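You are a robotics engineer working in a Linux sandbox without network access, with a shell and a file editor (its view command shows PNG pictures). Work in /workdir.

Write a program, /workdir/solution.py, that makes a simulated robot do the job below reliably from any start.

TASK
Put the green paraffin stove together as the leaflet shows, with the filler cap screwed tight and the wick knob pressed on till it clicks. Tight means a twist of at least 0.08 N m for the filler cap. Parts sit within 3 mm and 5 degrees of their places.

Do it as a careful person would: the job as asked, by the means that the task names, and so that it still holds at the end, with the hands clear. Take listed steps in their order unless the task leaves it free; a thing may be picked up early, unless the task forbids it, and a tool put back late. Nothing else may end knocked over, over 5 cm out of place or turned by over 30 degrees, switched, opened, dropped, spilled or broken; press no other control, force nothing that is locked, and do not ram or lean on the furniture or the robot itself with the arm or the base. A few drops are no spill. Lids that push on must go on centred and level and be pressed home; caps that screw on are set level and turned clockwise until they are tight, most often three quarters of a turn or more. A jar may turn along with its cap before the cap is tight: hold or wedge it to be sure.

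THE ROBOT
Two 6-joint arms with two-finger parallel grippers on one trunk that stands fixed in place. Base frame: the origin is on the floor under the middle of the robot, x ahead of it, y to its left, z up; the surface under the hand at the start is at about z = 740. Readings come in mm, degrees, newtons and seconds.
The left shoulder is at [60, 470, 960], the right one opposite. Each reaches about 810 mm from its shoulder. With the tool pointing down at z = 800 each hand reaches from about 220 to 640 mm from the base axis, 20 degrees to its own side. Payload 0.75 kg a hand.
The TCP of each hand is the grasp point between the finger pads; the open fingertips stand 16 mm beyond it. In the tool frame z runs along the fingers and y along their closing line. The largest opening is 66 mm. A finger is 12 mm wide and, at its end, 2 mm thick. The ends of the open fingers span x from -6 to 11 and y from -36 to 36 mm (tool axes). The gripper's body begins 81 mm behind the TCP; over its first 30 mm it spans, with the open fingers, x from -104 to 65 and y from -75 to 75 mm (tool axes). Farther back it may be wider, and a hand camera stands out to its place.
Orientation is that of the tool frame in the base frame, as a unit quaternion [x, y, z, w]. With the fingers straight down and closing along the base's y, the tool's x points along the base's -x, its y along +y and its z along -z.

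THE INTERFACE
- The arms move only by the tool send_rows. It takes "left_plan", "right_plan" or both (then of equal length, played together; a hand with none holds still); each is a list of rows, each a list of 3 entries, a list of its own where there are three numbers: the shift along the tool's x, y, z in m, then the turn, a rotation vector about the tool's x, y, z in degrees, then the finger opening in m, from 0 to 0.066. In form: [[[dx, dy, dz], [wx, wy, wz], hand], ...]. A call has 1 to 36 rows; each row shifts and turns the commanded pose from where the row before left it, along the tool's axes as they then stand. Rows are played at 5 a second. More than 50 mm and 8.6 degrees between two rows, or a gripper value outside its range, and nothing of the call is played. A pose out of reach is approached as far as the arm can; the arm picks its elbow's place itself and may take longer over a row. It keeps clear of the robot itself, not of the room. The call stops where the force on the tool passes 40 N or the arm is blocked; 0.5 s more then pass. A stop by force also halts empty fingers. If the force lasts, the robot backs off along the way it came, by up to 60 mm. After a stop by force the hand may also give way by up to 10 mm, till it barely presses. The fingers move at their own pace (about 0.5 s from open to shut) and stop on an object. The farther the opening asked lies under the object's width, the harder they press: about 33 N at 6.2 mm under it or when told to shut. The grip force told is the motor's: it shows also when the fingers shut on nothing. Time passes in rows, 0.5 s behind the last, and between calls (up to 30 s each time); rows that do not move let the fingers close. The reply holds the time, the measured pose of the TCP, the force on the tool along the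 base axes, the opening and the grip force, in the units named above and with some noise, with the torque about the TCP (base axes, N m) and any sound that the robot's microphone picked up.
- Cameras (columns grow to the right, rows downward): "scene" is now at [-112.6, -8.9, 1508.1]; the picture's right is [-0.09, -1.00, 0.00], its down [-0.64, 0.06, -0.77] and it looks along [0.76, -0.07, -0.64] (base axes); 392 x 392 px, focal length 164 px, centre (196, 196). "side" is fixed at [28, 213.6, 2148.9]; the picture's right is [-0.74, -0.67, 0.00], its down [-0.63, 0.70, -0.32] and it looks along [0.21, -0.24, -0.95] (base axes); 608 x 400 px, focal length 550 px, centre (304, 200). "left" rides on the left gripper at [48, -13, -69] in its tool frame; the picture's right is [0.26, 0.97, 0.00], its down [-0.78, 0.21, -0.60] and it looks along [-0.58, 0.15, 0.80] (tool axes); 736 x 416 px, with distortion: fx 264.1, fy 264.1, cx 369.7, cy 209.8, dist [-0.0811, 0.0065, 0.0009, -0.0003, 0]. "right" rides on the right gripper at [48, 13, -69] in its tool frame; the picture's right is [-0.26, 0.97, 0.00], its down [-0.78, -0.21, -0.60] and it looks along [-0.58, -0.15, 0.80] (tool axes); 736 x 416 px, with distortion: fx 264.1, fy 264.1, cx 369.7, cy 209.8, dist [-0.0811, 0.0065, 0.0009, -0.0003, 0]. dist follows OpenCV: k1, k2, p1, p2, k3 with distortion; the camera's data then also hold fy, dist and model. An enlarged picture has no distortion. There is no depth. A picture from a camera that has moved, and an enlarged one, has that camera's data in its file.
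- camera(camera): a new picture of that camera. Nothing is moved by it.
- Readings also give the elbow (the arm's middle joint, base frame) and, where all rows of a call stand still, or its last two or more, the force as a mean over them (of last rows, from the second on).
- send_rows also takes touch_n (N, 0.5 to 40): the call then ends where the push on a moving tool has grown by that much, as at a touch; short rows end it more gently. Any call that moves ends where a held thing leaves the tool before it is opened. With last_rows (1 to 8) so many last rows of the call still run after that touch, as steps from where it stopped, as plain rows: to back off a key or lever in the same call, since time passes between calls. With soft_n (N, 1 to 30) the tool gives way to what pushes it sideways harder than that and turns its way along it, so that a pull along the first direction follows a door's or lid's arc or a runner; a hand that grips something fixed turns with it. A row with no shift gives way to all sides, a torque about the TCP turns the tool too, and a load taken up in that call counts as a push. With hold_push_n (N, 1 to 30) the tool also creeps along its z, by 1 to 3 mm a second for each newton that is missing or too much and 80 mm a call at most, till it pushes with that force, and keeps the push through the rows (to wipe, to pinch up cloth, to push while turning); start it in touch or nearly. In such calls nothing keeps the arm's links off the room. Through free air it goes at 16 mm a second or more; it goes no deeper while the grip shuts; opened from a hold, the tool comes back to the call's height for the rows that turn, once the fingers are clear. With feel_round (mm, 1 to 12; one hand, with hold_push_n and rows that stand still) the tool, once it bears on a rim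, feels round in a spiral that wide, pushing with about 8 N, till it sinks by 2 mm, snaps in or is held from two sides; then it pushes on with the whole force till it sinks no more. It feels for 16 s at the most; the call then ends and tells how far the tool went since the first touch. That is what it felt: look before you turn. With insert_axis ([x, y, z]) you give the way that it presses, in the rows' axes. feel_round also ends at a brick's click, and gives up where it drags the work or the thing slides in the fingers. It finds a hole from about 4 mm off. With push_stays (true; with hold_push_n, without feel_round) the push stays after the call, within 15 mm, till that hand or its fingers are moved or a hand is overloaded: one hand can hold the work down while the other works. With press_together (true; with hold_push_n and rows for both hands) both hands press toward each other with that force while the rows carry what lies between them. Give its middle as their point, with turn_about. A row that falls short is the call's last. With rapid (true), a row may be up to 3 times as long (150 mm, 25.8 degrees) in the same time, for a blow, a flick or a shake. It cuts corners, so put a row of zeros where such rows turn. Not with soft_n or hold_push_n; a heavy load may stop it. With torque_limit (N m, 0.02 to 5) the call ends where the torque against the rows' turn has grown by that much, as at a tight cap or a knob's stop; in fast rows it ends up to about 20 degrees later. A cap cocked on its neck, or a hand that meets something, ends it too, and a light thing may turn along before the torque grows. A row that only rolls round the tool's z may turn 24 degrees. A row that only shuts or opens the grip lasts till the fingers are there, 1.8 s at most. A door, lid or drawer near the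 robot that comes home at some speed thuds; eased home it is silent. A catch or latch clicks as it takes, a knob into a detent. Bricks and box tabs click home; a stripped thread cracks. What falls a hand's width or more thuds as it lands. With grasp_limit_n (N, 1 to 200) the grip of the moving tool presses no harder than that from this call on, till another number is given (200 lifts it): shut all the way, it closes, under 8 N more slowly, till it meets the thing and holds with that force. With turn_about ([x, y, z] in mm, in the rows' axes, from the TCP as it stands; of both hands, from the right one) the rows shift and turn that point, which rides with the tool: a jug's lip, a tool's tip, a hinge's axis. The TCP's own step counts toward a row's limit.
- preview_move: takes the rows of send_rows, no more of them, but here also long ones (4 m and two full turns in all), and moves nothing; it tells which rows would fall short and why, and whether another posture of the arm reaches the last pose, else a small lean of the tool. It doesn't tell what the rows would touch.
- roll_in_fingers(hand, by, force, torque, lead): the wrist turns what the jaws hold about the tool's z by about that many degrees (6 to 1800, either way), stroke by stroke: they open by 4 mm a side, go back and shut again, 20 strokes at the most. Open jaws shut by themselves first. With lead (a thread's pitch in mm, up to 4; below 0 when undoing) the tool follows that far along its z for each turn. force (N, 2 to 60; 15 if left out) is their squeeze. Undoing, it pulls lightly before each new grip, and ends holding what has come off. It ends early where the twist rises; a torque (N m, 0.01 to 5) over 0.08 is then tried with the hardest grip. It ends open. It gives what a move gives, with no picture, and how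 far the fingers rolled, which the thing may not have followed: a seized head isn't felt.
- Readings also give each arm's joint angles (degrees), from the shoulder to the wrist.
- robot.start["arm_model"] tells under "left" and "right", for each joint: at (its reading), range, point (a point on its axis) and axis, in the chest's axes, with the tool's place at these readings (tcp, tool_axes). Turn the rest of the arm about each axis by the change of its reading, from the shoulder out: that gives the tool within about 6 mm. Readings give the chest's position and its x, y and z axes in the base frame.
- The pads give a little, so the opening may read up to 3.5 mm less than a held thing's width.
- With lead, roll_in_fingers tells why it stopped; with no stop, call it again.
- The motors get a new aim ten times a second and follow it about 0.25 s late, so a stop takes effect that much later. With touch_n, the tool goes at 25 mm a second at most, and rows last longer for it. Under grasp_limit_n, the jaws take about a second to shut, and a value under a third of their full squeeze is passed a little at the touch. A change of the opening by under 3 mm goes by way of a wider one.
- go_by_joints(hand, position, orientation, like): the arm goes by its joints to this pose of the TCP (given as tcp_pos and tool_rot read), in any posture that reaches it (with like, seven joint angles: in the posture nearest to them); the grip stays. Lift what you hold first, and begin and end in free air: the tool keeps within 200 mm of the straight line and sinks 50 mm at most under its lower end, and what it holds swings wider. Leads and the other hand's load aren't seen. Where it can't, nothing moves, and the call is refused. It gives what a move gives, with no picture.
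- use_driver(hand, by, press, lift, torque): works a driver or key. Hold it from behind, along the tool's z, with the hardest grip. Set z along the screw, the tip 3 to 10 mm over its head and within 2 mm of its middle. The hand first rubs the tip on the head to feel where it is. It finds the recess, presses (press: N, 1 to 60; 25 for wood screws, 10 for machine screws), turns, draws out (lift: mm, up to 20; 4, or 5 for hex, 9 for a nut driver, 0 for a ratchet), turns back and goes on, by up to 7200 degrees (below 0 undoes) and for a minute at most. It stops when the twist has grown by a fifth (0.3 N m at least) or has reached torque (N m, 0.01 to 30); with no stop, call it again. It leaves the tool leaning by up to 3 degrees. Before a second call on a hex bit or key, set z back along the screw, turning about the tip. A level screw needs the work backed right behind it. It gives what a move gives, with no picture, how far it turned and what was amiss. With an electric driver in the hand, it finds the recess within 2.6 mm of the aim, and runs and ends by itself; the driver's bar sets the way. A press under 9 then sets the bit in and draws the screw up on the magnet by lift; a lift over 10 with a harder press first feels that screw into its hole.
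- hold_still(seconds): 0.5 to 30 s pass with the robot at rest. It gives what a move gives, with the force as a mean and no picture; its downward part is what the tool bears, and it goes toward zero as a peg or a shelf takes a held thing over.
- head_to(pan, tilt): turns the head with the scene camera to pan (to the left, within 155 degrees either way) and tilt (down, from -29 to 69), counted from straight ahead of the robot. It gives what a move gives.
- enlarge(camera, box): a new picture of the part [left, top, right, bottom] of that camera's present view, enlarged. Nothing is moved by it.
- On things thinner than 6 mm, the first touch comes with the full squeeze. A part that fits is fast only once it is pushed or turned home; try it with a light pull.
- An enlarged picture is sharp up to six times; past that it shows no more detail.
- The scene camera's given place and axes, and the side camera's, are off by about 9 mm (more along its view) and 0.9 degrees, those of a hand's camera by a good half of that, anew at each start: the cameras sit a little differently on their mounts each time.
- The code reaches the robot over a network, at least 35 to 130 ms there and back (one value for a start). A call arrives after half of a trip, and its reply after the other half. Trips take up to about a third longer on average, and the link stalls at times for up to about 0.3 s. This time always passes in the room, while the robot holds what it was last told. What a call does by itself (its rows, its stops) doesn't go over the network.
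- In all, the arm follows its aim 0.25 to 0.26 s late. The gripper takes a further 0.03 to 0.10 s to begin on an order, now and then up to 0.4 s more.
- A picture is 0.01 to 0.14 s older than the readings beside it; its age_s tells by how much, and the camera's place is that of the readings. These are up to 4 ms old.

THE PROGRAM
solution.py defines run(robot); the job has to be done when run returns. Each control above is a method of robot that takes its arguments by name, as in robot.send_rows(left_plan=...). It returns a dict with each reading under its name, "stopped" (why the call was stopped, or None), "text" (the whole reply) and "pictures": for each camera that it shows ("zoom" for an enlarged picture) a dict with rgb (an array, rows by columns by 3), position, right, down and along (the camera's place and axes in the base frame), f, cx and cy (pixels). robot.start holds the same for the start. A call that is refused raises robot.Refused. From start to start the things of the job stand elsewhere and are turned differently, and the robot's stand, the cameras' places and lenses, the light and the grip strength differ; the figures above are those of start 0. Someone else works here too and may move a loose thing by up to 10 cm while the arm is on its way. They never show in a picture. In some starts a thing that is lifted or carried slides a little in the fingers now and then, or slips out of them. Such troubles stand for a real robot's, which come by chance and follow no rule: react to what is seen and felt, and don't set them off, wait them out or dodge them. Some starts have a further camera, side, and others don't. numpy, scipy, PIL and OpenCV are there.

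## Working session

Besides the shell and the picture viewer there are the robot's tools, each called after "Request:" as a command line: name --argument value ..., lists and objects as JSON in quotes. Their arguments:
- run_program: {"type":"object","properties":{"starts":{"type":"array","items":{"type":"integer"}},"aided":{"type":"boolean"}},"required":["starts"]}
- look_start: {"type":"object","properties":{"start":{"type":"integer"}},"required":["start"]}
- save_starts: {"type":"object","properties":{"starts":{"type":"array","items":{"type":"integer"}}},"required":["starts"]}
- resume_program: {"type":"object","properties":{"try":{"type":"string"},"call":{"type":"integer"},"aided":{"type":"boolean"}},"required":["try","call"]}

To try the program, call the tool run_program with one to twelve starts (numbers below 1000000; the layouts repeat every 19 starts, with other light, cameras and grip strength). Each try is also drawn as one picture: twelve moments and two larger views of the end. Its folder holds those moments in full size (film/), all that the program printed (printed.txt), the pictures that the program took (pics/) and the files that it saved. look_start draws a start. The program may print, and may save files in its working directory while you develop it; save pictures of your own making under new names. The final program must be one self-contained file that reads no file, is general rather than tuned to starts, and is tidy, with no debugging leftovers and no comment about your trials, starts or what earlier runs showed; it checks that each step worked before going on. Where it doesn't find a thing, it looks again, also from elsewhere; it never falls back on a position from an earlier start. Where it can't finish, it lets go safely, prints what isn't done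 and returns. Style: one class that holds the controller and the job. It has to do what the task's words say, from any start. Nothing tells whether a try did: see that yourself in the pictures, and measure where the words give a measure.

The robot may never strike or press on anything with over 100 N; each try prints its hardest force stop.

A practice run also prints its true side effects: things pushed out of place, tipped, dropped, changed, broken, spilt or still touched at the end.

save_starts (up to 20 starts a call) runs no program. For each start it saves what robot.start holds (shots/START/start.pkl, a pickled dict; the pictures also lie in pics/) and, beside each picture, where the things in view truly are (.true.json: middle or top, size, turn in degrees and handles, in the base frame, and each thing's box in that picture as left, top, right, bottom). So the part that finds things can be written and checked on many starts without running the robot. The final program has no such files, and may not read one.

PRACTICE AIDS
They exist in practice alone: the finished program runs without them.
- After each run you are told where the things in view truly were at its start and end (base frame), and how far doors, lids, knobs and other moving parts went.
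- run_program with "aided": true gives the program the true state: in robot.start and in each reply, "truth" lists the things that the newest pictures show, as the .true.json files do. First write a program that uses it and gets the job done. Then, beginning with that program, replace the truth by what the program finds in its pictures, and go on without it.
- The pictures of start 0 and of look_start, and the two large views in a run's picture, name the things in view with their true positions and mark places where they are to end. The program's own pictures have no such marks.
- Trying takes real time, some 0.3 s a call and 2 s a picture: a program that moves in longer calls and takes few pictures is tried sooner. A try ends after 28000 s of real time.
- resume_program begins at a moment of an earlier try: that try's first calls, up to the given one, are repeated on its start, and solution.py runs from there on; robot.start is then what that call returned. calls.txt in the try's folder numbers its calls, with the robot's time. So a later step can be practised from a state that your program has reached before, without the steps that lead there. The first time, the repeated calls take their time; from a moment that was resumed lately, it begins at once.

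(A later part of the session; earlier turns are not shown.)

```bash
cd /workdir && cat src/70_handle.py src/80_job.py src/90_run.py
```

```text
    # -------------------------------------------------------------- picking up

    def opening_at(self, kind, T, columns):
        """The opening that leaves most room, to the part and to its neighbours, at this pose."""
        def room(gap):
            return min(gap / 2, self.room(apply(T, self.finger_points(kind.width + gap)), columns))
        return kind.width + max(np.linspace(kind.gap, min(kind.gap, NARROW_GAP), 5), key=room)

    def top_of(self, part):
        return self.columns([(part.kind.shape, part.pose)])[:, 4].max()

    def resight(self, arm, part, spread, reach):
        """Measures a part afresh, from where the hand is."""
        fit = self.measure(part, self.close_up(arm, part, 6 + reach), part.pose, spread, reach)
        if fit.support < (0.3 if tilt(part.pose) > LYING else 0.4) or fit.count < 25:
            self.lose(part)
            raise Trouble("the %s is no longer where it was seen" % part.kind.name)
        part.pose = fit.pose

    def seize(self, part, way):
        """Comes down on a part, looking again on the way, and shuts the fingers on it."""
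        arm, kind = way.arm, part.kind
        hold, columns = self.grasp(way.hold, way.heading, way.lean), self.obstacles()
        T = part.pose @ hold
        over, slanted = self.top_of(part) + 8 - apply(T, PAD)[2], tilt(T) < 173
        start = self.reach(arm, T @ pose(p=(0, 0, -20 * slanted)))
        for rise in over + (15 if slanted else 35) + np.arange(0, 100, 15):
            hover = self.raised(arm, start, rise)[-1]
            if self.clearance(arm, self.tool(arm, hover), columns) > 15:
                break
        self.travel(arm, hover)
        self.resight(arm, part, [3, 3, 1.2, 0.6, 0.6, 3], 4)
        T = part.pose @ hold
        self.set_fingers(arm, self.opening_at(kind, T, self.obstacles(part)))
        self.glide(arm, lifted(T, over + 4), 20)
        self.settle(arm, lifted(T, over), within=1.5, heights=(-4, 6))
        self.glide(arm, lifted(T, 4), 7)
        self.resight(arm, part, [1.2, 1.2, 1, 0.4, 0.4, 1], 2)
        self.settle(arm, part.pose @ hold)
        arm.grip = inverse(self.tool(arm)) @ part.pose
        arm.grip[1, 3] -= apply(arm.grip, turn(2, way.heading) @ way.hold)[1]
        self.set_fingers(arm, 0, grasp_limit_n=200)
        arm.held, arm.match, part.in_holder, self.clicked = part, 0.9, False, False
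        self.check_width(arm)

    def pick(self, part, way):
        self.seize(part, way)
        self.glide(way.arm, lifted(self.tool(way.arm), self.way_out(part, part.pose)), 9)
        self.check_grip(way.arm)

    def grips(self, arm):
        """Whether the fingers stand as far apart as the held part is wide."""
        return -5 < self.reply[arm.name + "_gripper_width"] - arm.held.kind.width < 3 \
            and self.reply[arm.name + "_gripper_width"] > 1.2

    def check_width(self, arm):
        if not self.grips(arm):
            raise Trouble("the %s isn't in the fingers" % arm.held.kind.name)

    def measure_held(self, part, view, grip, expected):
        """Fits a held part; if it matches worse than expected, also as if it had slid."""
        spread, screens = [1, 1, 1.5, 2, 2, 1], self.things(part)
        first = self.measure(part, view, view.tool @ grip, spread, 3)
        if first.support > expected - 0.06:
            return first
        rough = [self.refine(part.kind.shape, T, [view], T, spread, (3, 2, 1.3, 0.8, 0.5), screens)
                 for T in view.tool @ SLIDES @ grip]
        others = [self.measure(part, view, fit.pose, spread, 1.3)
                  for fit in sorted(rough, key=lambda fit: -fit.support)[:3]]
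        return max([first] + others, key=lambda fit: fit.support - 0.03 * (fit is not first)
                   - 0.01 * min(np.linalg.norm((fit.pose - first.pose)[:3, 3]), 11))

    def check_grip(self, arm):
        """Measures how the held part lies in the fingers."""
        self.check_width(arm)
        view = self.close_up(arm, arm.held, 12)
        fit = self.measure_held(arm.held, view, arm.grip, arm.match)
        if fit.support < 0.35:
            raise Trouble("the %s isn't to be seen in the fingers" % arm.held.kind.name)
        arm.grip, arm.match = inverse(view.tool) @ fit.pose, max(fit.support, 0.6)

    # ------------------------------------------------------------ putting down

    def move_tank(self, T):
        """Notes a new pose of the tank, and of what is fitted to it."""
        for part in self.parts:
            if part.seated and part.pose is not None:
                part.pose = T @ inverse(self.tank) @ part.pose
        self.tank = T

    def see_tank(self, arm):
        """The tank's pose as this hand sees it from here, or as last seen if it is hidden."""
        view = self.snap(arm, apply(self.tank, np.r_[ring(12) * 108 + UP * 52, ring(12) * 85 + UP * 90]))
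        screens = self.things(TANK_SHAPE)
        fit = self.refine(TANK_SHAPE, self.tank, [view], self.tank, [1.5, 1.5, 0.8, 0.2, 0.2, 1.2],
                          (4, 3, 2, 1.2, 0.7, 0.5), screens)
        if fit.count < 60:
            return self.tank
        if fit.support < 0.5:
            starts = [self.tank @ pose(turn(2, yaw)) for yaw in range(-24, 25, 6)]
            found = max((self.refine(TANK_SHAPE, T, [view], T, [8, 8, 0.8, 0.2, 0.2, 4],
                                     (9, 6, 4, 3, 2, 1.2, 0.7, 0.5), screens) for T in starts),
                        key=lambda fit: fit.support)
            if found.support < 0.6:
                return self.tank
            self.move_tank(found.pose)
            return found.pose
        x, y, _, _, _, yaw = difference(self.tank, fit.pose)
        self.move_tank(self.tank @ pose(turn(2, yaw), (x / 2, y / 2, 0)))
        return fit.pose

    def best_spin(self, arm, place):
        """The turn about its axis at which the held part is best put in a place; None if there is none."""
        part, best = arm.held, (np.inf, None)
        rise, columns = self.way_out(part, place), self.obstacles(part)
        for spin in (pose(turn(2, a)) for a in range(0, 360, 120 if part.kind is SUPPORT else 6)):
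            T = place @ spin @ inverse(arm.grip)
            cost = self.strain(arm, part.kind, T, rise, columns, 3)
            if cost < np.inf and part.kind is CAP:
                cost += arm.side * self.reach(arm, T)[5] / 10
            if cost < best[0]:
                best = (cost, spin)
        return best[1]

    def carry(self, arm, place):
        """Brings the held part over a place; returns its turn about its axis there."""
        spin = self.best_spin(arm, place)
        if spin is None:
            raise Trouble("the %s can't be set down as it is held" % arm.held.kind.name)
        over = self.reach(arm, lifted(place @ spin @ inverse(arm.grip), self.way_out(arm.held, place)))
        self.travel(arm, self.raised(arm, over, 10)[-1])
        self.check_grip(arm)
        return spin

    def sink(self, arm, T, push=2.5):
        """Lowers the tool to T and a little against it, or against what stops it before."""
        start, last = self.tool(arm), self.joints(arm)
        height = above = first = self.miss(arm, T, arm.grip[:3, 3])[1]
        while height > -push and above - height < push + 1:
            height = max(height - 4.5, -push)
            goal = self.reach(arm, lifted(start, height - first))
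            self.turn_joints(arm, goal - last, 2)
            last, above = goal, self.miss(arm, T, arm.grip[:3, 3])[1]

    def bear_down(self, arm, force):
        """Adds so much to the held part's push straight down, by bending the soft joints."""
        J = self.jacobian(arm, self.joints(arm), arm.grip[:3, 3])
        self.turn_joints(arm, np.degrees(-force * J[2]) / 1000 / JOINT_STIFFNESS, 3)

    def enter(self, arm, T):
        """Eases the held part into the mouth of its guide; False if it stands on the rim."""
        foot, entry = arm.grip[:3, 3], arm.held.kind.entry
        self.settle(arm, lifted(T, entry + 2.2), foot, 0.4, (-1.6, 1.2))
        above, descent, owed = self.miss(arm, T, foot)[1], 1.8, 0.0
        for _ in range(10):
            if above < entry - 2 or owed > 7:
                break
            self.step_to(arm, lifted(T, above - 1.8), foot, sparing=descent > 0.7)
            descent = above - self.miss(arm, T, foot)[1]
            above, owed = above - descent, max(owed + 1.8 - max(descent, 0), 0)
        return above < entry - 2

    def drive_home(self, arm, place):
        """Pushes the held part down its guide, the knob till it clicks; False if it sticks."""
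        part, stalls = arm.held, 0
        self.sink(arm, place @ inverse(arm.grip))
        while not (part.kind is KNOB and self.clicked):
            self.check_grip(arm)
            height = self.place_of(part)[2, 3]
            down = height - place[2, 3] < 2.6
            if stalls == (4 if part.kind is KNOB else 2) or down and part.kind is not KNOB:
                return down
            self.bear_down(arm, 3.5)
            stalls += down or self.place_of(part)[2, 3] > height - 3
        return True

    def see_seat(self, arm, seat):
        """Where the held part is to go, by a new picture."""
        place = self.see_tank(arm) @ seat
        if arm.held.kind is SPREADER:
            sleeve = next(part for part in self.parts if part.kind is NARROW)
            fit = self.measure(sleeve, self.close_up(arm, sleeve), sleeve.pose, [1.2, 1.2, 0.8, 0.3, 0.3, 1], 2)
            if fit.support > 0.4:
                place[:2, 3] = apply(fit.pose, UP * NARROW.rim[1])[:2]
        return place

    def insert(self, arm, seat):
        """Lowers the held part onto a seat of the tank, trying a little aside if it won't go in."""
        entry, arm.held.goal = arm.held.kind.entry, seat
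        seat = seat @ self.carry(arm, self.tank @ seat)
        T = self.see_seat(arm, seat) @ inverse(arm.grip)
        if self.miss(arm, T)[1] > entry + 35:
            self.glide(arm, lifted(T, entry + 14), 14, arm.grip[:3, 3])
            self.check_grip(arm)
            T = self.see_seat(arm, seat) @ inverse(arm.grip)
        for shift in np.r_[np.zeros((2, 3)), 0.9 * ring(4), 1.8 * ring(4, 45)]:
            T = pose(p=shift) @ T
            self.glide(arm, lifted(T, entry + 8), 14, arm.grip[:3, 3])
            self.step_to(arm, lifted(T, entry + 4), arm.grip[:3, 3])
            if self.enter(arm, T) and self.drive_home(arm, T @ arm.grip):
                return
            self.relax(arm)
            self.glide(arm, lifted(self.tool(arm), entry + 10 - self.miss(arm, T, arm.grip[:3, 3])[1]), 9)
            self.check_grip(arm)
            T = self.see_seat(arm, seat) @ inverse(arm.grip)
        raise Trouble("the %s won't go in" % arm.held.kind.name)

    def set_down(self, arm, spot):
        T = spot @ self.carry(arm, spot) @ inverse(arm.grip)
        self.glide(arm, lifted(T, 8), 14, arm.grip[:3, 3])
        self.step_to(arm, lifted(T, 3), arm.grip[:3, 3])
        self.sink(arm, T)
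        self.let_go(arm)

    def relax(self, arm):
        """Takes the push off the joints, so that the hand stays put when it opens."""
        q = self.joints(arm)
        forward, width = self.lags(arm, q)
        arm.slack = np.full(6, 0.5)
        self.play(arm, [q - forward - width / 2], rest=0)

    def release(self, arm):
        part, T = arm.held, self.tool(arm)
        part.pose = T @ arm.grip
        self.relax(arm)
        self.set_fingers(arm, self.opening_at(part.kind, T, self.obstacles(part)))
        arm.held = None

    def let_go(self, arm):
        """Opens the fingers and lifts them off the part."""
        part, T = arm.held, self.tool(arm)
        self.release(arm)
        self.glide(arm, lifted(T, self.top_of(part) + 10 - apply(T, PAD)[2]), 8)
        self.follow(arm, self.raised(arm, self.joints(arm), 30)[1:])
        self.set_fingers(arm, FULL_OPENING)

    # ---------------------------------------------------------- screwing the cap on

    def roll_room(self, arm, direction):
        """How far the hand can roll clockwise (1) or back (-1)."""
        return JOINT_HIGH[5] - 3 - direction * arm.side * self.joints(arm)[5]

    def roll(self, arm, angle, pace, **options):
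        """Rolls the hand clockwise; returns the twist against that, in N m."""
        self.turn_joints(arm, np.r_[np.zeros(5), arm.side * angle], int(abs(angle) / pace) + 1, **options)
        return self.reply[arm.name + "_ft_torque"][2]

    def stroke(self, arm):
        """Turns the held cap as far as the wrist goes; True if it got tight on the way."""
        for _ in range(12):
            if self.roll_room(arm, 1) < 8:
                break
            try:
                resists = self.roll(arm, min(self.roll_room(arm, 1), 56), 8.1, torque_limit=0.1) > 0.09
            except Trouble:
                resists = True
            if resists and self.grips(arm):
                twists = [self.roll(arm, 1, 0.6) for _ in range(5)]
                if np.mean(twists[1:]) > CAP_TWIST + ROLL_FRICTION:
                    return True
            if not self.grips(arm):
                break
        return False

    def regrip(self, arm):
        """Opens, rolls back, and takes the cap anew on the hand's own axis."""
        cap, axis = arm.held, UP * (PAD[2] + CAP.holds[0][2])
        self.release(arm)
        height = np.clip(cap.pose[2, 3] - self.tank[2, 3], CAP_HOME, CAP.seat)
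        cap.pose = self.tank @ pose(p=(*NECK, height))
        self.roll(arm, -self.roll_room(arm, -1), 22)
        self.resight(arm, cap, [2.5, 2.5, 3, 0.5, 0.5, 1], 4)
        R = self.tool(arm)[:3, :3]
        R = swing(R[:, 2], -UP) @ R
        self.settle(arm, pose(R, cap.pose[:3, 3] - R @ axis), axis, 1.0, (-1, 1.5))
        arm.grip, arm.held = inverse(self.tool(arm)) @ cap.pose, cap

    def screw_on(self, arm):
        """Turns the held cap clockwise till it is tight and all the way down."""
        cap = arm.held
        for _ in range(8):
            askew = np.hypot(*arm.grip[:2, 3]) > 2 or angle_between(arm.grip[:3, 2], -UP) > 3
            if askew or self.roll_room(arm, 1) < 60 or not self.grips(arm):
                self.regrip(arm)
            self.set_fingers(arm, 0, grasp_limit_n=CAP_GRIP)
            self.bear_down(arm, 3)
            if self.stroke(arm):
                self.check_grip(arm)
                if apply(inverse(self.tank), self.place_of(cap)[:3, 3])[2] < CAP_HOME + 2.2:
                    return
                self.roll(arm, -self.roll_room(arm, -1), 10)
        raise Trouble("the filler cap doesn't screw down")

    # --------------------------------------------------------------------- the job

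    def fetch(self, kind, seat):
        """Takes a part of this kind in the hand that can seat it, by way of the board if need be."""
        for _ in range(4):
            plan = min((self.plan(part, self.tank @ seat) for part in self.parts
                        if part.kind is kind and not part.seated), key=lambda plan: plan.cost)
            if plan.way is None:
                break
            self.pick(plan.part, plan.way)
            if plan.spot is None:
                return
            self.set_down(plan.way.arm, plan.spot)
            plan.part.relays += 1
        raise Trouble("no arm can take the %s to its place" % kind.name)

    def on_thread(self, part):
        """Whether this is the cap, on its neck and too low to be lifted off."""
        x, y, z = apply(inverse(self.tank), self.place_of(part)[:3, 3])
        return part.kind is CAP and np.hypot(x - NECK[0], y - NECK[1]) < 6 and 55 < z < CAP.seat - 1

    def inspect(self, arm, part, seat):
        """Checks in new pictures that a part which was let go sits in its place."""
        self.resight(arm, part, [3, 3, 3, 2, 2, 3], 4)
        place, middle = self.see_tank(arm) @ seat, UP * part.kind.rim[1] / 2
        if (np.linalg.norm(apply(part.pose, middle) - apply(place, middle)) > 2.7
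                or angle_between(part.pose[:3, 2], place[:3, 2]) > 3.5):
            raise Trouble("the %s doesn't sit right" % part.kind.name)

    def fit(self, kind, seat):
        """One try at a step of the leaflet, from whatever state the last one left."""
        cap = self.parts[0]
        if kind is CAP and self.on_thread(cap):
            ways = self.options(cap, cap.pose, 20).values()
            self.seize(cap, min(ways, key=lambda way: (way.lean, way.cost)))
        else:
            if self.active.held is None:
                self.fetch(kind, seat)
            self.insert(self.active, seat)
        arm, part = self.active, self.active.held
        if kind is CAP:
            self.screw_on(arm)
        part.seated = kind in FASTENED
        self.let_go(arm)
        if kind not in FASTENED:
            self.inspect(arm, part, seat)
        part.seated = True

    def back_off(self, keep):
        """After a mishap: frees the hand upward; a part still in it is kept or stood on the board."""
        arm, part = self.active, self.active.held
        self.anchor(arm)
        if part is not None and not self.grips(arm):
            self.lose(part)
            arm.held = None
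        elif part is not None and (part.seated or self.on_thread(part) or part.kind is KNOB and self.clicked):
            part.seated |= part.kind is KNOB
            self.release(arm)
        if arm.held is None:
            self.set_fingers(arm, max(arm.opening, self.reply[arm.name + "_gripper_width"] + 8))
        self.glide(arm, self.tool(arm, self.raised(arm, self.joints(arm), 40)[-1]), 10)
        if arm.held is not None and not keep:
            self.put_aside(arm)

    def put_aside(self, arm):
        for place in self.relay_places(arm.held):
            if self.best_spin(arm, place) is not None:
                return self.set_down(arm, place)
        raise Trouble("there is no place to leave the %s" % arm.held.kind.name)

    def mount(self, step):
        """Does a step of the leaflet, recovering from mishaps; False if it can't be done."""
        kind, at = STEPS[step]
        for attempt in range(8):
            try:
                if not self.find_parts():
                    break
                self.fit(kind, pose(p=(*at, kind.seat)))
            except (Trouble, self.robot.Refused) as trouble:
                print("%s: %s" % (kind.name, trouble))
                self.recover(keep=attempt % 2 == 0)
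            if sum(part.seated for part in self.parts) > step:
                return True
        return False

    def recover(self, keep):
        for _ in range(3):
            try:
                return self.back_off(keep)
            except (Trouble, self.robot.Refused) as trouble:
                print("backing off: %s" % trouble)

    def assemble(self):
        done = 0
        try:
            for arm in self.arms:
                self.anchor(arm)
                self.follow(arm, self.sweep(arm, [self.joints(arm), PARKED]))
            self.find_tank()
            self.calibrate()
            while done < len(STEPS) and self.mount(done):
                done += 1
            self.travel(self.active, PARKED)
        except (Trouble, self.robot.Refused) as trouble:
            print(trouble)
        if done < len(STEPS):
            print("Not fitted: " + ", ".join(kind.name for kind, _ in STEPS[done:]))
        else:
            print("The stove is assembled.")


def run(robot):
    StoveAssembler(robot).assemble()
```

```bash
cd /workdir && cat dev/dev_tail.py dev/mk.sh dev/e7.py dev/e9.py dev/res.py dev/mock.py dev/mock_fall.py dev/st.py dev/ld.py dev/chk_fall.py dev/mont.py dev/lg.sh; ls runs tmp | head -120
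```

```text
# ---- development aids
import pickle, time, traceback, base64, os
np.set_printoptions(precision=2, suppress=True, linewidth=170)
KINDS=dict(CAP=CAP,KNOB=KNOB,NARROW=NARROW,WIDE=WIDE,SPREADER=SPREADER,SHIELD=SHIELD,POST=POST,SUPPORT=SUPPORT)
TRUE={'filler cap':CAP,'wick knob':KNOB,'narrow burner sleeve':NARROW,'wide burner sleeve':WIDE,'flame spreader':SPREADER,'heat shield':SHIELD,'stove post':POST,'pot support':SUPPORT}
class Counted:
    def __init__(s,robot,n=0): s.r=robot; s.calls=n; s.start=dict(robot.start); s.Refused=robot.Refused
    def __getattr__(s,k):
        def f(**a):
            r=getattr(s.r,k)(**a); s.calls+=1
            extra=[l for l in r['text'].split('\n') if l.strip() and not l.startswith(('left','right','time_s','chest','head pan','stops so far'))]
            if extra and k not in('enlarge','camera','head_to','go_by_joints') and hasattr(s,'logf'): print('[%d] SAID'%s.calls,k,[l[:130] for l in extra],file=s.logf,flush=True)
            return r
        return f
class DevBase(StoveAssembler):
    def __init__(s, robot, state=None):
        s.views=[]; s.k=0; s.step=-1; s.inner=0; s.drawing=0; s.verbose=0; s.truth=robot.start.get('truth'); s.trace=[]; s.logf=open('log.txt','w'); print('wall',time.strftime('%X'),file=s.logf); s.t0=time.time(); s.marks={}
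        robot=Counted(robot,CALL if state else 0); robot.logf=s.logf
        if state:
            robot.start=dict(robot.hold_still(seconds=0.5),arm_model=state['arm_model'],pictures=state['pictures'])
        super().__init__(robot)
        if state: s.restore(state)
    def log(s,*a):
        print('[%d %.0f]'%(s.robot.calls,s.reply['time_s']),*a,file=s.logf,flush=True)
    KEYS=('tank','board','model','rough_tank','holders','clicked')
    def state(s):
        st={k:v for k,v in s.__dict__.items() if k in s.KEYS}
        st['arms']=[{k:v for k,v in a.__dict__.items() if k not in('lens','held')} for a in s.arms]
        st['held']=[None if a.held is None else [p is a.held for p in s.parts].index(True) for a in s.arms]
        st['parts']=[{k:v for k,v in p.__dict__.items() if k!='kind'} for p in s.parts]
        st['active']=None if s.active is None else int(s.active is s.arms[1])
        st['arm_model']=s.robot.start['arm_model']
        st['pictures']={k:dict(v,rgb=np.zeros(v['rgb'].shape[:2]+(0,),'u1')) for k,v in s.robot.start['pictures'].items()}
        return st
    def restore(s,st):
        for k in s.KEYS:
            if k in st: setattr(s,k,st[k])
        if s.board is None: s.board=s.tank
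        for p,d in zip(s.parts,st['parts']): p.__dict__.update(d)
        for a,d,h in zip(s.arms,st['arms'],st['held']): a.__dict__.update(d); a.held=None if h is None else s.parts[h]
        s.active=None if st['active'] is None else s.arms[st['active']]
    def mark(s,name):
        while name in s.marks: name+='x'
        s.marks[name]=(s.robot.calls,pickle.loads(pickle.dumps(s.state()))); pickle.dump(s.marks,open('marks.pkl','wb')); s.log('MARK',name,'real %.0f'%(time.time()-s.t0))
    def snap(s, arm, points=None):
        v=super().snap(arm, points); v.n=s.robot.calls; v.raw=np.clip(v.image+.5,0,255).astype('u1'); s.views.append(dict(image=v.raw,f=v.f,centre=v.centre,pose=v.pose,tool=v.tool,q=v.q,arm=arm.name,opening=v.opening,n=v.n,tag=None,fits=[])); v.rec=s.views[-1]; return v
    def play(s,arm,commands,rest=1,**o):
        try: super().play(arm,commands,rest,**o)
        finally:
            R=s.reply; s.trace.append(dict(n=s.robot.calls,t=R['time_s'],arm=arm.name,cmd=arm.command,q=s.joints(arm),tool=s.tool(arm),F=R[arm.name+'_force'],M=R[arm.name+'_ft_torque'],w=R[arm.name+'_gripper_width'],g=R[arm.name+'_grasp_force'],rows=len(commands)))
    def step_to(s,arm,T,point=PAD,*a,**k):
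        super().step_to(arm,T,point,*a,**k); t=s.trace[-1]; t['goal']=T; t['point']=point; t['miss']=apply(s.tool(arm),point)-apply(T,point)
        if s.verbose: s.log('  step miss',t['miss'],'lag',t['q']-t['cmd'])
    def sink(s,arm,T,*a,**k):
        foot=arm.grip[:3,3]; m0=apply(s.tool(arm),foot)-apply(T,foot); super().sink(arm,T,*a,**k)
        s.log('SINK from',m0,'to',apply(s.tool(arm),foot)-apply(T,foot),'F',s.reply[arm.name+'_force'])
    def quiet(s,f,*a):
        s.inner+=1
        try: return f(*a)
        finally: s.inner-=1
    def measure(s,part,v,prior,spread,reach=3.0):
        fit=s.quiet(super().measure,part,v,prior,spread,reach); return s.draw(fit,part.kind.shape,v,prior,spread,reach,s.things(part))
    def measure_held(s,part,v,grip,expected):
        fit=s.quiet(super().measure_held,part,v,grip,expected); return s.draw(fit,part.kind.shape,v,v.tool@grip,'held',expected,s.things(part))
    def refine(s,shape,T,v,prior,spread,reaches,screens=()):
        fit=super().refine(shape,T,v,prior,spread,reaches,screens)
        return s.draw(fit,shape,v[0],prior,spread,reaches,screens)
    def confirm(s,*a): return s.quiet(super().confirm,*a)
    def draw(s,fit,shape,v,prior,spread,reaches,screens):
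        if s.drawing and not s.inner:
            name=next((k for k,x in KINDS.items() if x.shape is shape),'TANK' if shape is TANK_SHAPE else 'other')
            pv=pose(p=shape.pivot); d=difference(prior@pv,fit.pose@pv)
            s.log('held' if isinstance(spread,str) else 'fit',name,'pic',v.n,'sup %.2f/%d'%(fit.support,fit.count),'d',d.round(1),'tilt %.1f'%angle_between(fit.pose[:3,2],UP))
            v.rec['fits'].append(dict(name=name,prior=prior,pose=fit.pose,spread=spread,reaches=reaches,screens=[(next((k for k,x in KINDS.items() if x.shape is sh),'TANK'),S) for sh,S in screens]))
            im=v.raw.copy(); p,_=s.outline(shape,fit.pose,v,screens)
            for u in s.pixels(v,p,fit.pose): cv2.circle(im,tuple(int(x*16) for x in u),16,(255,0,255),-1,cv2.LINE_AA,4)
            cv2.putText(im,'%d %s %.2f'%(v.n,name,fit.support),(4,30),0,0.6,(255,255,0)); cv2.imwrite('o%04d_%s.jpg'%(v.n,name),im[...,::-1])
        return fit
    def dump(s):
        keep=[dict(v,image=cv2.imencode('.png',v['image'])[1]) for v in s.views if v['tag'] or v['fits']]
        pickle.dump(dict(views=keep,tank=s.tank,board=s.board,model=getattr(s,'model',None),mounts={a.name:a.mount for a in s.arms},trace=s.trace,truth=s.truth),open('dump.pkl','wb'))
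    def calibrate(s):
        super().calibrate(); s.log('cal',s.tank[:3,3],np.linalg.norm(s.misfits(s.model),axis=1).round(1)); s.log(s.model[4:].reshape(2,18).round(1)); s.mark('cal')
    def setup(s):
        for a in s.arms:
            s.anchor(a); s.follow(a,s.sweep(a,[s.joints(a),PARKED]))
        s.find_tank(); s.calibrate()
    def pick(s,part,way):
        s.log('PICK',part.kind.name,way.arm.name,way.hold,way.lean,way.heading,'at',part.pose[:3,3],'tilt %.0f cost %.0f'%(tilt(part.pose),way.cost)); super().pick(part,way); a=way.arm
        s.log('picked width',s.reply[a.name+'_gripper_width'],s.reply[a.name+'_grasp_force'],'grip',a.grip[:3,3]); s.mark('held%d'%s.step)
    def set_down(s,arm,spot): s.log('RELAY',spot[:3,3],spot[:3,2]); super().set_down(arm,spot)
    def view_field(s,*a):
        v=super().view_field(*a); v.rec['tag']=('survey',); return v
    def locate(s,part,views,thorough):
        s.dbg=[]; s.quiet(super().locate,part,views,thorough); s.log('LOCATE',part.kind.name,thorough,len(views),*((None,) if part.pose is None else (part.pose[:3,3],part.pose[:3,2])),' '.join('%.2f+%.2f'%(m,f.support) for m,f in s.dbg))
    def find_parts(s):
        first='survey' not in s.marks and s.step<=0; r=super().find_parts()
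        if first: s.mark('survey')
        return r
    def bear_down(s,arm,force):
        super().bear_down(arm,force); s.log('  bear',force,'foot',apply(inverse(s.tank)@s.tool(arm),arm.grip[:3,3]),'F',s.reply[arm.name+'_force'])
    def preset(s,st):
        for a in s.arms:
            s.anchor(a); s.follow(a,s.sweep(a,[s.joints(a),PARKED]))
        s.rough_tank,s.model=st['rough_tank'],st['model']; s.set_model(s.model); s.active=s.arms[1]
        for p,d in zip(s.parts,st['parts']): p.pose=d['pose']
        s.holders=[p.pose for p in s.parts if p.kind is POST and p.pose is not None]
    def enter(s,arm,T):
        r=super().enter(arm,T); s.log('ENTER',r,apply(s.tool(arm),arm.grip[:3,3])-apply(T,arm.grip[:3,3]),'tilt %.1f'%angle_between((s.tool(arm)@arm.grip)[:3,2],UP)); return r
    def drive_home(s,arm,place):
        r=super().drive_home(arm,place); s.log('HOME',r,'clicked',s.clicked,s.place_of(arm.held)[:3,3]-place[:3,3]); return r
    def roll(s,arm,angle,pace,**o):
        r=super().roll(arm,angle,pace,**o); s.log('  roll %.0f'%angle,'q6 %.1f'%s.joints(arm)[5],'Mz',r,'w',s.reply[arm.name+'_gripper_width'],'z %.1f'%apply(inverse(s.tank)@s.tool(arm),arm.grip[:3,3])[2]); return r
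    def stroke(s,arm):
        r=super().stroke(arm); s.log('STROKE',r); return r
    def inspect(s,arm,part,seat):
        try: super().inspect(arm,part,seat)
        finally:
            if part.pose is not None: s.log('INSPECT',part.kind.name,(inverse(s.tank@seat)@part.pose)[:3,3],'tilt %.1f'%angle_between(part.pose[:3,2],UP))
    def mount(s,step):
        s.step=step; s.mark('part%d'%step); r=super().mount(step); s.log('MOUNTED',step,r); return r
    def fit(s,kind,seat):
        try: super().fit(kind,seat)
        except Trouble as t: s.log('TROUBLE',t); raise
    def back_off(s,*a):
        try: super().back_off(*a)
        except Trouble as t: s.log('TROUBLE in back_off',t); raise
#!/bin/bash
cd /workdir; cat src/[0-8]*.py dev/dev_tail.py "$@" > solution.py; python3 -c "import ast;ast.parse(open('solution.py').read())"
def run(robot):
    key=np.array([v for a in('left','right') for v in robot.start['pictures'][a]['position']])
    n=next((n for n,p in PRESETS.items() if np.abs(key-p['key']).max()<0.5),None)
    s=DevBase(robot); s.log('preset',n)
    try:
        if n is None: s.setup()
        else: s.preset(PRESETS[n])
        s.drawing=1; s.verbose=1
        for step in range(10):
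            if not s.mount(step): print('FAILED',step); break
        s.travel(s.active,PARKED)
    except Exception: print(traceback.format_exc()[-700:]); s.log(traceback.format_exc())
    s.dump()
def run(robot):
    key=np.array([v for a in('left','right') for v in robot.start['pictures'][a]['position']])
    n=next((n for n,p in PRESETS.items() if np.abs(key-p['key']).max()<0.5),None)
    s=DevBase(robot); s.log('preset',n)
    try:
        if n is None:
            s.setup(); s.drawing=1; s.verbose=1
            for step in range(2):
                if not s.mount(step): print('FAILED',step); break
        else:
            s.preset(PRESETS[n]); s.mark('survey'); s.drawing=1; s.verbose=1
            jobs={0:[(2,80,10),(6,20,30)],3:[(3,80,8),(6,3,60)],9:[(1,85,12),(2,85,6),(6,60,6)],12:[(3,80,6),(6,10,90)]}[n]
            for i,slant,h in jobs:
                part=s.parts[i]; kind=part.kind; s.step=i
                for p in s.parts[:i]+s.parts[i+1:9]*(i==6): p.seated=True
                picks=s.options(part,part.pose,s.way_out(part,part.pose)); col=s.obstacles(part); best=None; spots=[]
                for x in range(-90,31,20):
                    for y in range(-290,291,20):
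                        p=apply(s.board,[x,y,0]); r=s.room(p[None],col*[1,1,1,0,1]); spots.append((-min(r,90)+np.linalg.norm(p-part.pose[:3,3])/10,p))
                for p in [p for _,p in sorted(spots,key=lambda t:t[0])[:12:2]]:
                  for way in picks.values():
                    if way.lean%15: continue
                    G=s.grasp(way.hold,0,way.lean)
                    for a in range(0,360,20):
                      for sign in (1,-1):
                        P=pose(turn(2,a)@turn(1,sign*slant)); P[:3,3]=p-P[:3,:3]@(UP*kind.rim[1]/2); P[2,3]+=p[2]+h-apply(P,s.hull(kind))[:,2].min()
                        c=s.strain(way.arm,kind,P@G,10,col)+way.cost
                        if c<np.inf and (best is None or c<best[0]): best=(c,way,P@G,P,p)
                  if best: break
                if best is None: s.log('no way',kind.name); continue
                _,way,T,P,p=best; arm=way.arm; s.pick(part,way); s.travel(arm,s.reach(arm,T))
                arm.opening=FULL_OPENING; s.follow(arm,s.raised(arm,s.joints(arm),40),rest=8); s.log('DROPPED',kind.name,slant,h,'over',p)
                s.recover(True); s.mark('dropped%d'%i)
                s.mount(i) if i!=6 else s.mount(8)
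        s.travel(s.active,PARKED)
    except Exception: print(traceback.format_exc()[-700:]); s.log(traceback.format_exc())
    s.dump()
# usage: res.py run mark exp.py  -> builds solution.py with the state embedded, prints the call number
import sys,pickle,base64,subprocess,zlib
run,mark,exp=sys.argv[1:4]
n,st=pickle.load(open('/workdir/runs/%s/marks.pkl'%run,'rb'))[mark]; n-=run.startswith('010')
open('/workdir/tmp/state.py','w').write("import zlib\nSTATE=pickle.loads(zlib.decompress(base64.b64decode(%r)))\nMARK=%r; CALL=%d\n"%(base64.b64encode(zlib.compress(pickle.dumps(st))),mark,n))
subprocess.run(['/workdir/dev/mk.sh','tmp/state.py',exp]); print('call',n)
# kinematic dry run of the job on the 19 layouts: no physics, no pictures
import sys,pickle,json,glob,time,traceback
exec(open('/workdir/dev/ld.py').read())
class FakeRobot:
    Refused=ZeroDivisionError
    def __init__(s,start): s.start=start
class Mock(StoveAssembler):
    def __init__(s,n):
        st=pickle.load(open('/workdir/shots/%d/start.pkl'%n,'rb')); s.q={}; super().__init__(FakeRobot(st)); s.reply=dict(st,text='click'); s.t=0; s.calls=0; s.pics=0; s.notes=[]
        tr={}
        for f in glob.glob('/workdir/shots/%d/pics/*.true.json'%n):
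            d=json.load(open(f))
            for t in (d if isinstance(d,list) else d['things']): tr[t['name'],tuple(t['centre'])]=t
        tk=next(t for t in tr.values() if t['name']=='stove tank'); s.tank=s.board=pose(p=[*tk['centre'][:2],752])
        for t in tr.values():
            if t['name'] in TRUE and TRUE[t['name']] is not POST:
                p=next(p for p in s.parts if p.kind is TRUE[t['name']]); p.pose=pose(turn(2,t['yaw']+(90 if p.kind is SUPPORT else 0)),[*t['centre'][:2],752])
        for p,x in zip([p for p in s.parts if p.kind is POST],(-95,-40,15)): p.pose=s.tank@pose(p=(x,-315,0)); s.holders.append(p.pose)
        for p in s.parts:
            if p.pose is None: p.pose=s.free_spots(p,p.kind.rim[0])[-1]; s.notes.append('invented '+p.kind.name)
        for a in s.arms: s.q[a.name]=PARKED.copy(); a.command=PARKED.copy()
        s.active=s.arms[0]; s.turned=0
    def joints(s,arm): return s.q[arm.name] if arm.name in s.q else super().joints(arm)
    def lags(s,arm,q): return np.zeros(6),np.zeros(6)
    def play(s,arm,commands,rest=1,**o):
        P=[s.forward(arm,q) for q in [arm.command]+list(commands)]
        rows=sum(int(max(np.linalg.norm(d[:3])/48,np.linalg.norm(d[3:])/(8.4 if d[:5].any() else 23)))+1 for d in (difference(A,B).round(7) for A,B in zip(P,P[1:])))+rest
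        s.t+=0.2*rows+0.6; s.calls+=1
        if len(commands): arm.command=commands[-1]; s.q[arm.name]=commands[-1].copy()
        s.reply.update({arm.name+'_gripper_width':max(arm.opening,s.width-1 if hasattr(s,'width') else 0),arm.name+'_ft_torque':[0,0,0.3*(s.turned>900)],arm.name+'_force':0,arm.name+'_grasp_force':0})
    def anchor(s,arm): pass
    def follow(s,arm,path,rest=1):
        col=s.obstacles(arm.held); c=[s.clearance(arm,s.tool(arm,q),col) for q in [s.joints(arm)]+path]; m=min(c)-min(c[0],c[-1],26)
        if m<-4: s.notes.append('<<tight %.0f>>'%m)
        super().follow(arm,path,rest)
    def snap(s,arm,points=None): s.pics+=1; s.t+=0.3; return Record(tool=s.tool(arm),pose=s.tool(arm)@arm.mount,arm=arm)
    def measure(s,part,view,guess,spread,reach=3): return Record(pose=guess,support=0.9,count=100)
    def refine(s,shape,T,*a,**k): return Record(pose=T,support=0.7,count=100)
    def sink(s,arm,T,push=0): return super().sink(arm,T,0.01)
    def bear_down(s,arm,f): s.t+=1.2; s.clicked=True
    GRIP=LIMIT=1
    def roll(s,arm,angle,rows,*a,**k):
        s.turned+=max(angle,0)
        if angle>0 and arm.held is not None: arm.grip=pose(p=(0,0,angle*6.2/900))@arm.grip
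        return super().roll(arm,angle,rows,*a,**k)
    def pick(s,part,way):
        s.width=part.kind.width; s.notes.append('%s:%s%d/%.0f'%(part.kind.name.split()[-1][:4] if 'sleeve' not in part.kind.name else part.kind.name[:4],way.arm.name[0],way.lean,way.cost)); super().pick(part,way)
    def enter(s,arm,T):
        s.notes[-1]+='(e%.0f)'%s.reach(arm,lifted(T,arm.held.kind.entry+8))[2]; return super().enter(arm,T)
    def set_down(s,arm,spot): s.notes[-1]+='*'; super().set_down(arm,spot)
    def log(s,*a):
        if a[0] in('TROUBLE','FAILED'): s.notes.append('!!'+str(a[1]))
    def fit(s,*a):
        try: super().fit(*a)
        except Trouble as t: s.notes.append('!!'+str(t)); raise
if __name__=='__main__':
  import io,contextlib
  for n in [int(a) for a in sys.argv[1:]] or range(19):
    t0=time.time(); s=Mock(n)
    with contextlib.redirect_stdout(io.StringIO()):
        for s.step in range(10):
            if not s.mount(s.step): s.notes.append('FAILED'); break
    print(n,s.tank[:2,3],'%.0fs %dcalls %dpics cpu%.0f'%(s.t,s.calls,s.pics,time.time()-t0),' '.join(s.notes),flush=True)
__name__='x'; exec(open('/workdir/dev/mock.py').read())
import io,contextlib
rng=np.random.default_rng(int(sys.argv[1]))
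for k in range(int(sys.argv[2])):
    n=int(rng.integers(19)); s=Mock(n); step=int(rng.choice([1,2,3,2,3,6,7,8])); t0=time.time()
    for i in range(step):
        p=s.parts[i]; p.pose=s.tank@pose(p=(*STEPS[i][1],p.kind.seat)); p.seated=True
    p=s.parts[step]; r,L=p.kind.rim; p.in_holder=False
    while 1:
        xy=rng.uniform([-140,-345],[180,345]); T=tipped(rng.uniform(0,360),90,apply(s.board,[*xy,r]),L/2)
        if s.room(apply(T,np.r_[s.hull(p.kind),s.hull(p.kind)/2+UP*L/4]),s.obstacles(p))>1: break
    p.pose=T@pose(turn(2,rng.uniform(0,360)))
    for o in s.parts[step+1:]:
        if o.kind is p.kind: o.seated=True
    seat=pose(p=(*STEPS[step][1],p.kind.seat))
    try: s.fit(p.kind,seat); ok='ok'
    except Trouble: ok='FAIL'
    print(n,ok,p.kind.name,(s.tank[:2,3]+xy).round(),'h%.0f'%np.degrees(np.arctan2(T[1,2],T[0,2])),'cpu%.0f'%(time.time()-t0),' '.join(s.notes),flush=True)
# loads a marked state into a robot-less assembler
exec(open('/workdir/dev/ld.py').read())
def at_mark(run,mark):
    n,st=pickle.load(open('/workdir/runs/%s/marks.pkl'%run,'rb'))[mark]
    s=StoveAssembler.__new__(StoveAssembler)
    for k in('tank','board','model','holders'): setattr(s,k,st[k])
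    s.parts=[Record(kind=k,**d) for (k,_),d in zip(STEPS,st['parts'])]
    s.arms=[Record(held=None if h is None else s.parts[h],**d) for d,h in zip(st['arms'],st['held'])]
    s.joints=lambda arm: arm.command; s.active=s.arms[st['active']]
    return s
import pickle,sys,glob,numpy as np,cv2
sys.path.insert(0,'/workdir/dev')
from mont import mont
src=''.join(open(f).read() for f in sorted(glob.glob('/workdir/src/[0-8]*.py')))
exec(src)
np.set_printoptions(precision=2,suppress=True,linewidth=170)
S=StoveAssembler.__new__(StoveAssembler)
def load(run,name='dump.pkl'):
    d=pickle.load(open('/workdir/runs/%s/%s'%(run,name),'rb')); vs=[]
    for v in d['views']:
        im=(v['image'] if v['image'].ndim==3 else cv2.imdecode(v['image'],1)).astype('f4')
        r=Record(**v); r.image=im; r.green=(im[...,1]-im[...,0])/(im.sum(2)+40); r.size=np.array(im.shape[1::-1]); r.arm=Record(name=v['arm'],side=-1 if v['arm']=='left' else 1,mount=d['mounts'][v['arm']]); r.clear=None
        vs.append(r)
    return d,vs
def overlay(view,items,gain=1,rad=1):
    im=np.clip(view.image*gain,0,255).astype('u1').copy()
    for shape,T,col in items:
        p,_=S.outline(shape,T,view)
        for u in S.pixels(view,p,T): cv2.circle(im,tuple(int(v*16) for v in u),int(16*rad),col,-1,cv2.LINE_AA,4)
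    return im
KINDS=dict(CAP=CAP,KNOB=KNOB,NARROW=NARROW,WIDE=WIDE,SPREADER=SPREADER,SHIELD=SHIELD,POST=POST,SUPPORT=SUPPORT)
SHAPES=dict({k:v.shape for k,v in KINDS.items()},TANK=TANK_SHAPE)
TRUE={'filler cap':CAP,'wick knob':KNOB,'narrow burner sleeve':NARROW,'wide burner sleeve':WIDE,'flame spreader':SPREADER,'heat shield':SHIELD,'stove post':POST,'pot support':SUPPORT}
exec(open('dev/ld.py').read())
import time
N=int(sys.argv[1])
for run in sys.argv[2:]:
    d,vs=load(run); sv=[v for v in vs if v.tag][:N]; tr=d['truth']; tr0=tr['start'] if isinstance(tr,dict) else tr; tr=tr['end'] if isinstance(tr,dict) else tr
    S.tank=S.board=d['tank']; S.arms=[]; S.holders=[]; S.parts=[Record(kind=k,pose=None,goal=None,in_holder=k is POST) for k in (SUPPORT,SHIELD,WIDE,SPREADER,NARROW,CAP,KNOB,POST,POST,POST)]
    off=S.tank[:3,3]-[*next(t for t in tr0 if t['name']=='stove tank')['centre'][:2],752]
    for part in S.parts: S.locate(part,sv,False)
    def err(part,T):
        c=apply(T,UP*max(t.high for t in part.kind.shape.tubes)/2); t=min((t for t in tr if TRUE.get(t['name']) is part.kind),key=lambda t:np.linalg.norm(t['centre']+off-c))
        return np.linalg.norm(t['centre']+off-c),t
    for part in S.parts:
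        if part.pose is not None:
            e,t=err(part,part.pose)
            if e>6 or t['tilt']>10: print(run,'WRONG standing',part.kind.name,e,t['tilt']); part.pose=None
    for part in S.parts:
        if part.pose is None:
            S.dbg=[]; part.in_holder=False; t0=time.time(); S.locate(part,sv,True)
            print(run[4:],part.kind.name,'%.0fs'%(time.time()-t0),'FOUND e%.0f t%.0f'%(err(part,part.pose)[0],tilt(part.pose)) if part.pose is not None else 'missed',' | '.join('%.2f+%.2f e%.0f t%.0f/%d h%.0f'%(m,f.support,err(part,f.pose)[0],tilt(f.pose),err(part,f.pose)[1]['tilt'],np.degrees(np.arctan2(f.pose[1,2],f.pose[0,2]))) for m,f in S.dbg),flush=True)
import sys,glob
from PIL import Image, ImageDraw
def mont(fs,cols,out='tmp/a.png',scale=1.0,label=True):
    ims=[Image.open(f).convert('RGB') if isinstance(f,str) else Image.fromarray(f) for f in fs]
    ims=[i.resize((int(i.width*scale),int(i.height*scale)),Image.LANCZOS) for i in ims]
    w=max(i.width for i in ims);h=max(i.height for i in ims)
    W=Image.new('RGB',(w*cols,h*((len(ims)+cols-1)//cols)))
    for k,i in enumerate(ims):
        if label and isinstance(fs[k],str): ImageDraw.Draw(i).text((2,2),fs[k].split('/')[-1],fill=(255,255,0))
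        W.paste(i,((k%cols)*w,(k//cols)*h))
    W.save(out)
if __name__=='__main__':
    mont(sys.argv[3:],int(sys.argv[1]),scale=float(sys.argv[2]))
#!/bin/bash
# usage: lg.sh run [from] [to]
grep -v "step miss" /workdir/runs/$1/log.txt | grep -v "TEXT.*" | sed -n "/${2:-wall}/,/${3:-NEVER}/p" | cut -c1-170
runs:
002_start3
003_start3
004_start3
005_start0
005_start1
005_start12
006_start3
007_start3
008_start3
009_start0
009_start3
009_start9
010_start3
011_start3
012_start3
013_start3
014_start3
015_start0
015_start1
015_start2
015_start4
015_start5
015_start6
016_start0
016_start12
016_start7
016_start9
017_start0
017_start12
017_start3
017_start9
018_start0
018_start12
018_start7
018_start9
019_start21
019_start24
019_start29
019_start35
019_start37
020_start0
020_start12
020_start3
020_start9
021_start0
021_start12
021_start18
021_start3
021_start5
021_start6
021_start9

tmp:
62_old.py
a.png
b.png
b.py
c.png
cal1.pkl
l1.py
l2.py
m1.pkl
m1.txt
m2.txt
m6.py
o1.txt
o2.txt
presets.py
src_017
src_018
src_019
state.py
t.py
t1.pkl
t2.pkl
t3.pkl
u.py
v1.py
v2.py
v3.py
```

```bash
cd /workdir && grep -v "step miss" runs/021_start0/log.txt | sed -n '/DROPPED post/,$p' | cut -c1-190 | head -70
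```

```text
[249 413] DROPPED post 20 30 over [ 409.42 -239.13  751.7 ]
[256 420] MARK dropped6 real 849
[256 420] MARK part8 real 849
[260 427] LOCATE post True 2 [ 403.59 -244.91  759.21] [ 0.76  0.65 -0.02] 0.60+0.53 0.60+0.52 0.60+0.42 0.60+0.45
[260 427] PICK post right [ 0.  0. 88.] 90 0.0008569572153385009 at [ 403.59 -244.91  759.21] tilt 91 cost 6
[262 449] fit POST pic 262 sup 0.80/79 d [-0.3  0.1  0.5  0.5 -0.  -0. ] tilt 90.9
[269 455] fit POST pic 269 sup 0.72/77 d [ 0.  -0.   0.1  0.1 -0.1  0. ] tilt 90.9
[281 465] held POST pic 281 sup 0.80/65 d [ 0.  -0.1  0.3 -0.2 -0.5  0. ] tilt 90.6
[281 465] picked width 10.8 32.8 grip [88.45  0.56 13.76]
[281 465] MARK held8 real 928
[281 465] RELAY [ 365.8 -240.8  757.7] [-0.87  0.5   0.  ]
[283 473] held POST pic 283 sup 0.89/65 d [ 0.6 -0.1  0.3 -0.2 -0.6  0. ] tilt 89.3
[288 478] SINK from [ 0.02 -0.41  3.11] to [-0.16 -0.53 -0.87] F [-1.7, -1.1, 11.6]
[295 486] PICK post right [ 0.  0. 88.] -45 180.3265452376913 at [ 365.64 -241.33  756.84] tilt 90 cost 20
[298 502] fit POST pic 298 sup 0.94/133 d [-0.4 -0.2  0.2  0.1 -0.4 -0. ] tilt 89.7
[305 508] fit POST pic 305 sup 0.93/132 d [-0.2 -0.   0.3  0.   0.1 -0. ] tilt 89.7
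[314 516] TROUBLE the post isn't in the fingers
[326 536] LOCATE post True 2 [ 361.46 -245.73  753.7 ] [-0.88  0.48  0.03] 0.65+0.47 0.65+0.46 0.65+0.49 0.65+0.42
[326 536] PICK post right [ 0.  0. 88.] -45 180.0251994977398 at [ 361.46 -245.73  753.7 ] tilt 88 cost 19
[329 564] fit POST pic 329 sup 0.29/129 d [-1.4  0.6 -0.2 -1.6  0.9 -0. ] tilt 88.9
[329 564] TROUBLE the post is no longer where it was seen
[340 582] LOCATE post True 2 [ 358.75 -244.08  753.92] [-0.88  0.48  0.04] 0.64+0.48 0.64+0.46 0.64+0.48 0.64+0.50
[340 582] PICK post right [ 0.  0. 88.] -45 180.01955396927235 at [ 358.75 -244.08  753.92] tilt 88 cost 19
[343 609] fit POST pic 343 sup 0.13/133 d [-0.  -0.8  0.1  0.2  0.   0. ] tilt 87.9
[343 609] TROUBLE the post is no longer where it was seen
[354 627] LOCATE post True 2 [ 361.8  -249.34  758.23] [-0.86  0.51 -0.01] 0.65+0.50 0.65+0.47 0.65+0.47 0.65+0.49
[354 627] PICK post right [ 0.  0. 88.] -45 180.00649892463952 at [ 361.8  -249.34  758.23] tilt 91 cost 21
[357 656] fit POST pic 357 sup 0.19/133 d [-0.2  0.1  0.4  0.6  0.2  0. ] tilt 90.7
[357 656] TROUBLE the post is no longer where it was seen
[368 674] LOCATE post True 2 [ 361.93 -246.42  754.46] [-0.87  0.49  0.02] 0.64+0.56 0.64+0.45 0.64+0.49 0.64+0.51
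[368 674] PICK post right [ 0.  0. 88.] -45 180.0078531011391 at [ 361.93 -246.42  754.46] tilt 89 cost 19
[371 703] fit POST pic 371 sup 0.27/131 d [-1.   1.   0.1 -2.1  0.6  0. ] tilt 89.2
[371 703] TROUBLE the post is no longer where it was seen
[382 721] LOCATE post True 2 [ 361.58 -245.52  753.36] [-0.88  0.48  0.04] 0.65+0.57 0.65+0.49 0.65+0.56 0.65+0.47
[382 721] PICK post right [ 0.  0. 88.] -45 180.03310862768407 at [ 361.58 -245.52  753.36] tilt 88 cost 19
[385 750] fit POST pic 385 sup 0.16/131 d [-0.1  0.5 -0.4 -1.6  0.   0. ] tilt 87.7
[385 750] TROUBLE the post is no longer where it was seen
[396 768] LOCATE post True 2 [ 358.6  -244.18  753.57] [-0.88  0.48  0.04] 0.64+0.52 0.64+0.44 0.64+0.36 0.64+0.53
[396 768] PICK post right [ 0.  0. 88.] -45 180.02325611847914 at [ 358.6  -244.18  753.57] tilt 88 cost 19
[399 796] fit POST pic 399 sup 0.19/131 d [-0.2  1.1 -1.1 -0.9  0.   0. ] tilt 87.7
[399 796] TROUBLE the post is no longer where it was seen
[410 814] LOCATE post True 2 [ 362.6  -242.75  753.95] [-0.88  0.48  0.04] 0.64+0.51 0.64+0.55 0.64+0.48 0.64+0.46
[410 814] PICK post right [ 0.  0. 88.] -45 180.02948509239047 at [ 362.6  -242.75  753.95] tilt 88 cost 19
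[413 842] fit POST pic 413 sup 0.84/131 d [-0.7 -1.4 -0.4  2.   0.6 -0. ] tilt 88.5
[420 848] fit POST pic 420 sup 0.82/128 d [ 0.1 -0.1  0.2  0.1  0.5 -0. ] tilt 89.0
[429 856] TROUBLE the post isn't in the fingers
[435 862] MOUNTED 8 False
```

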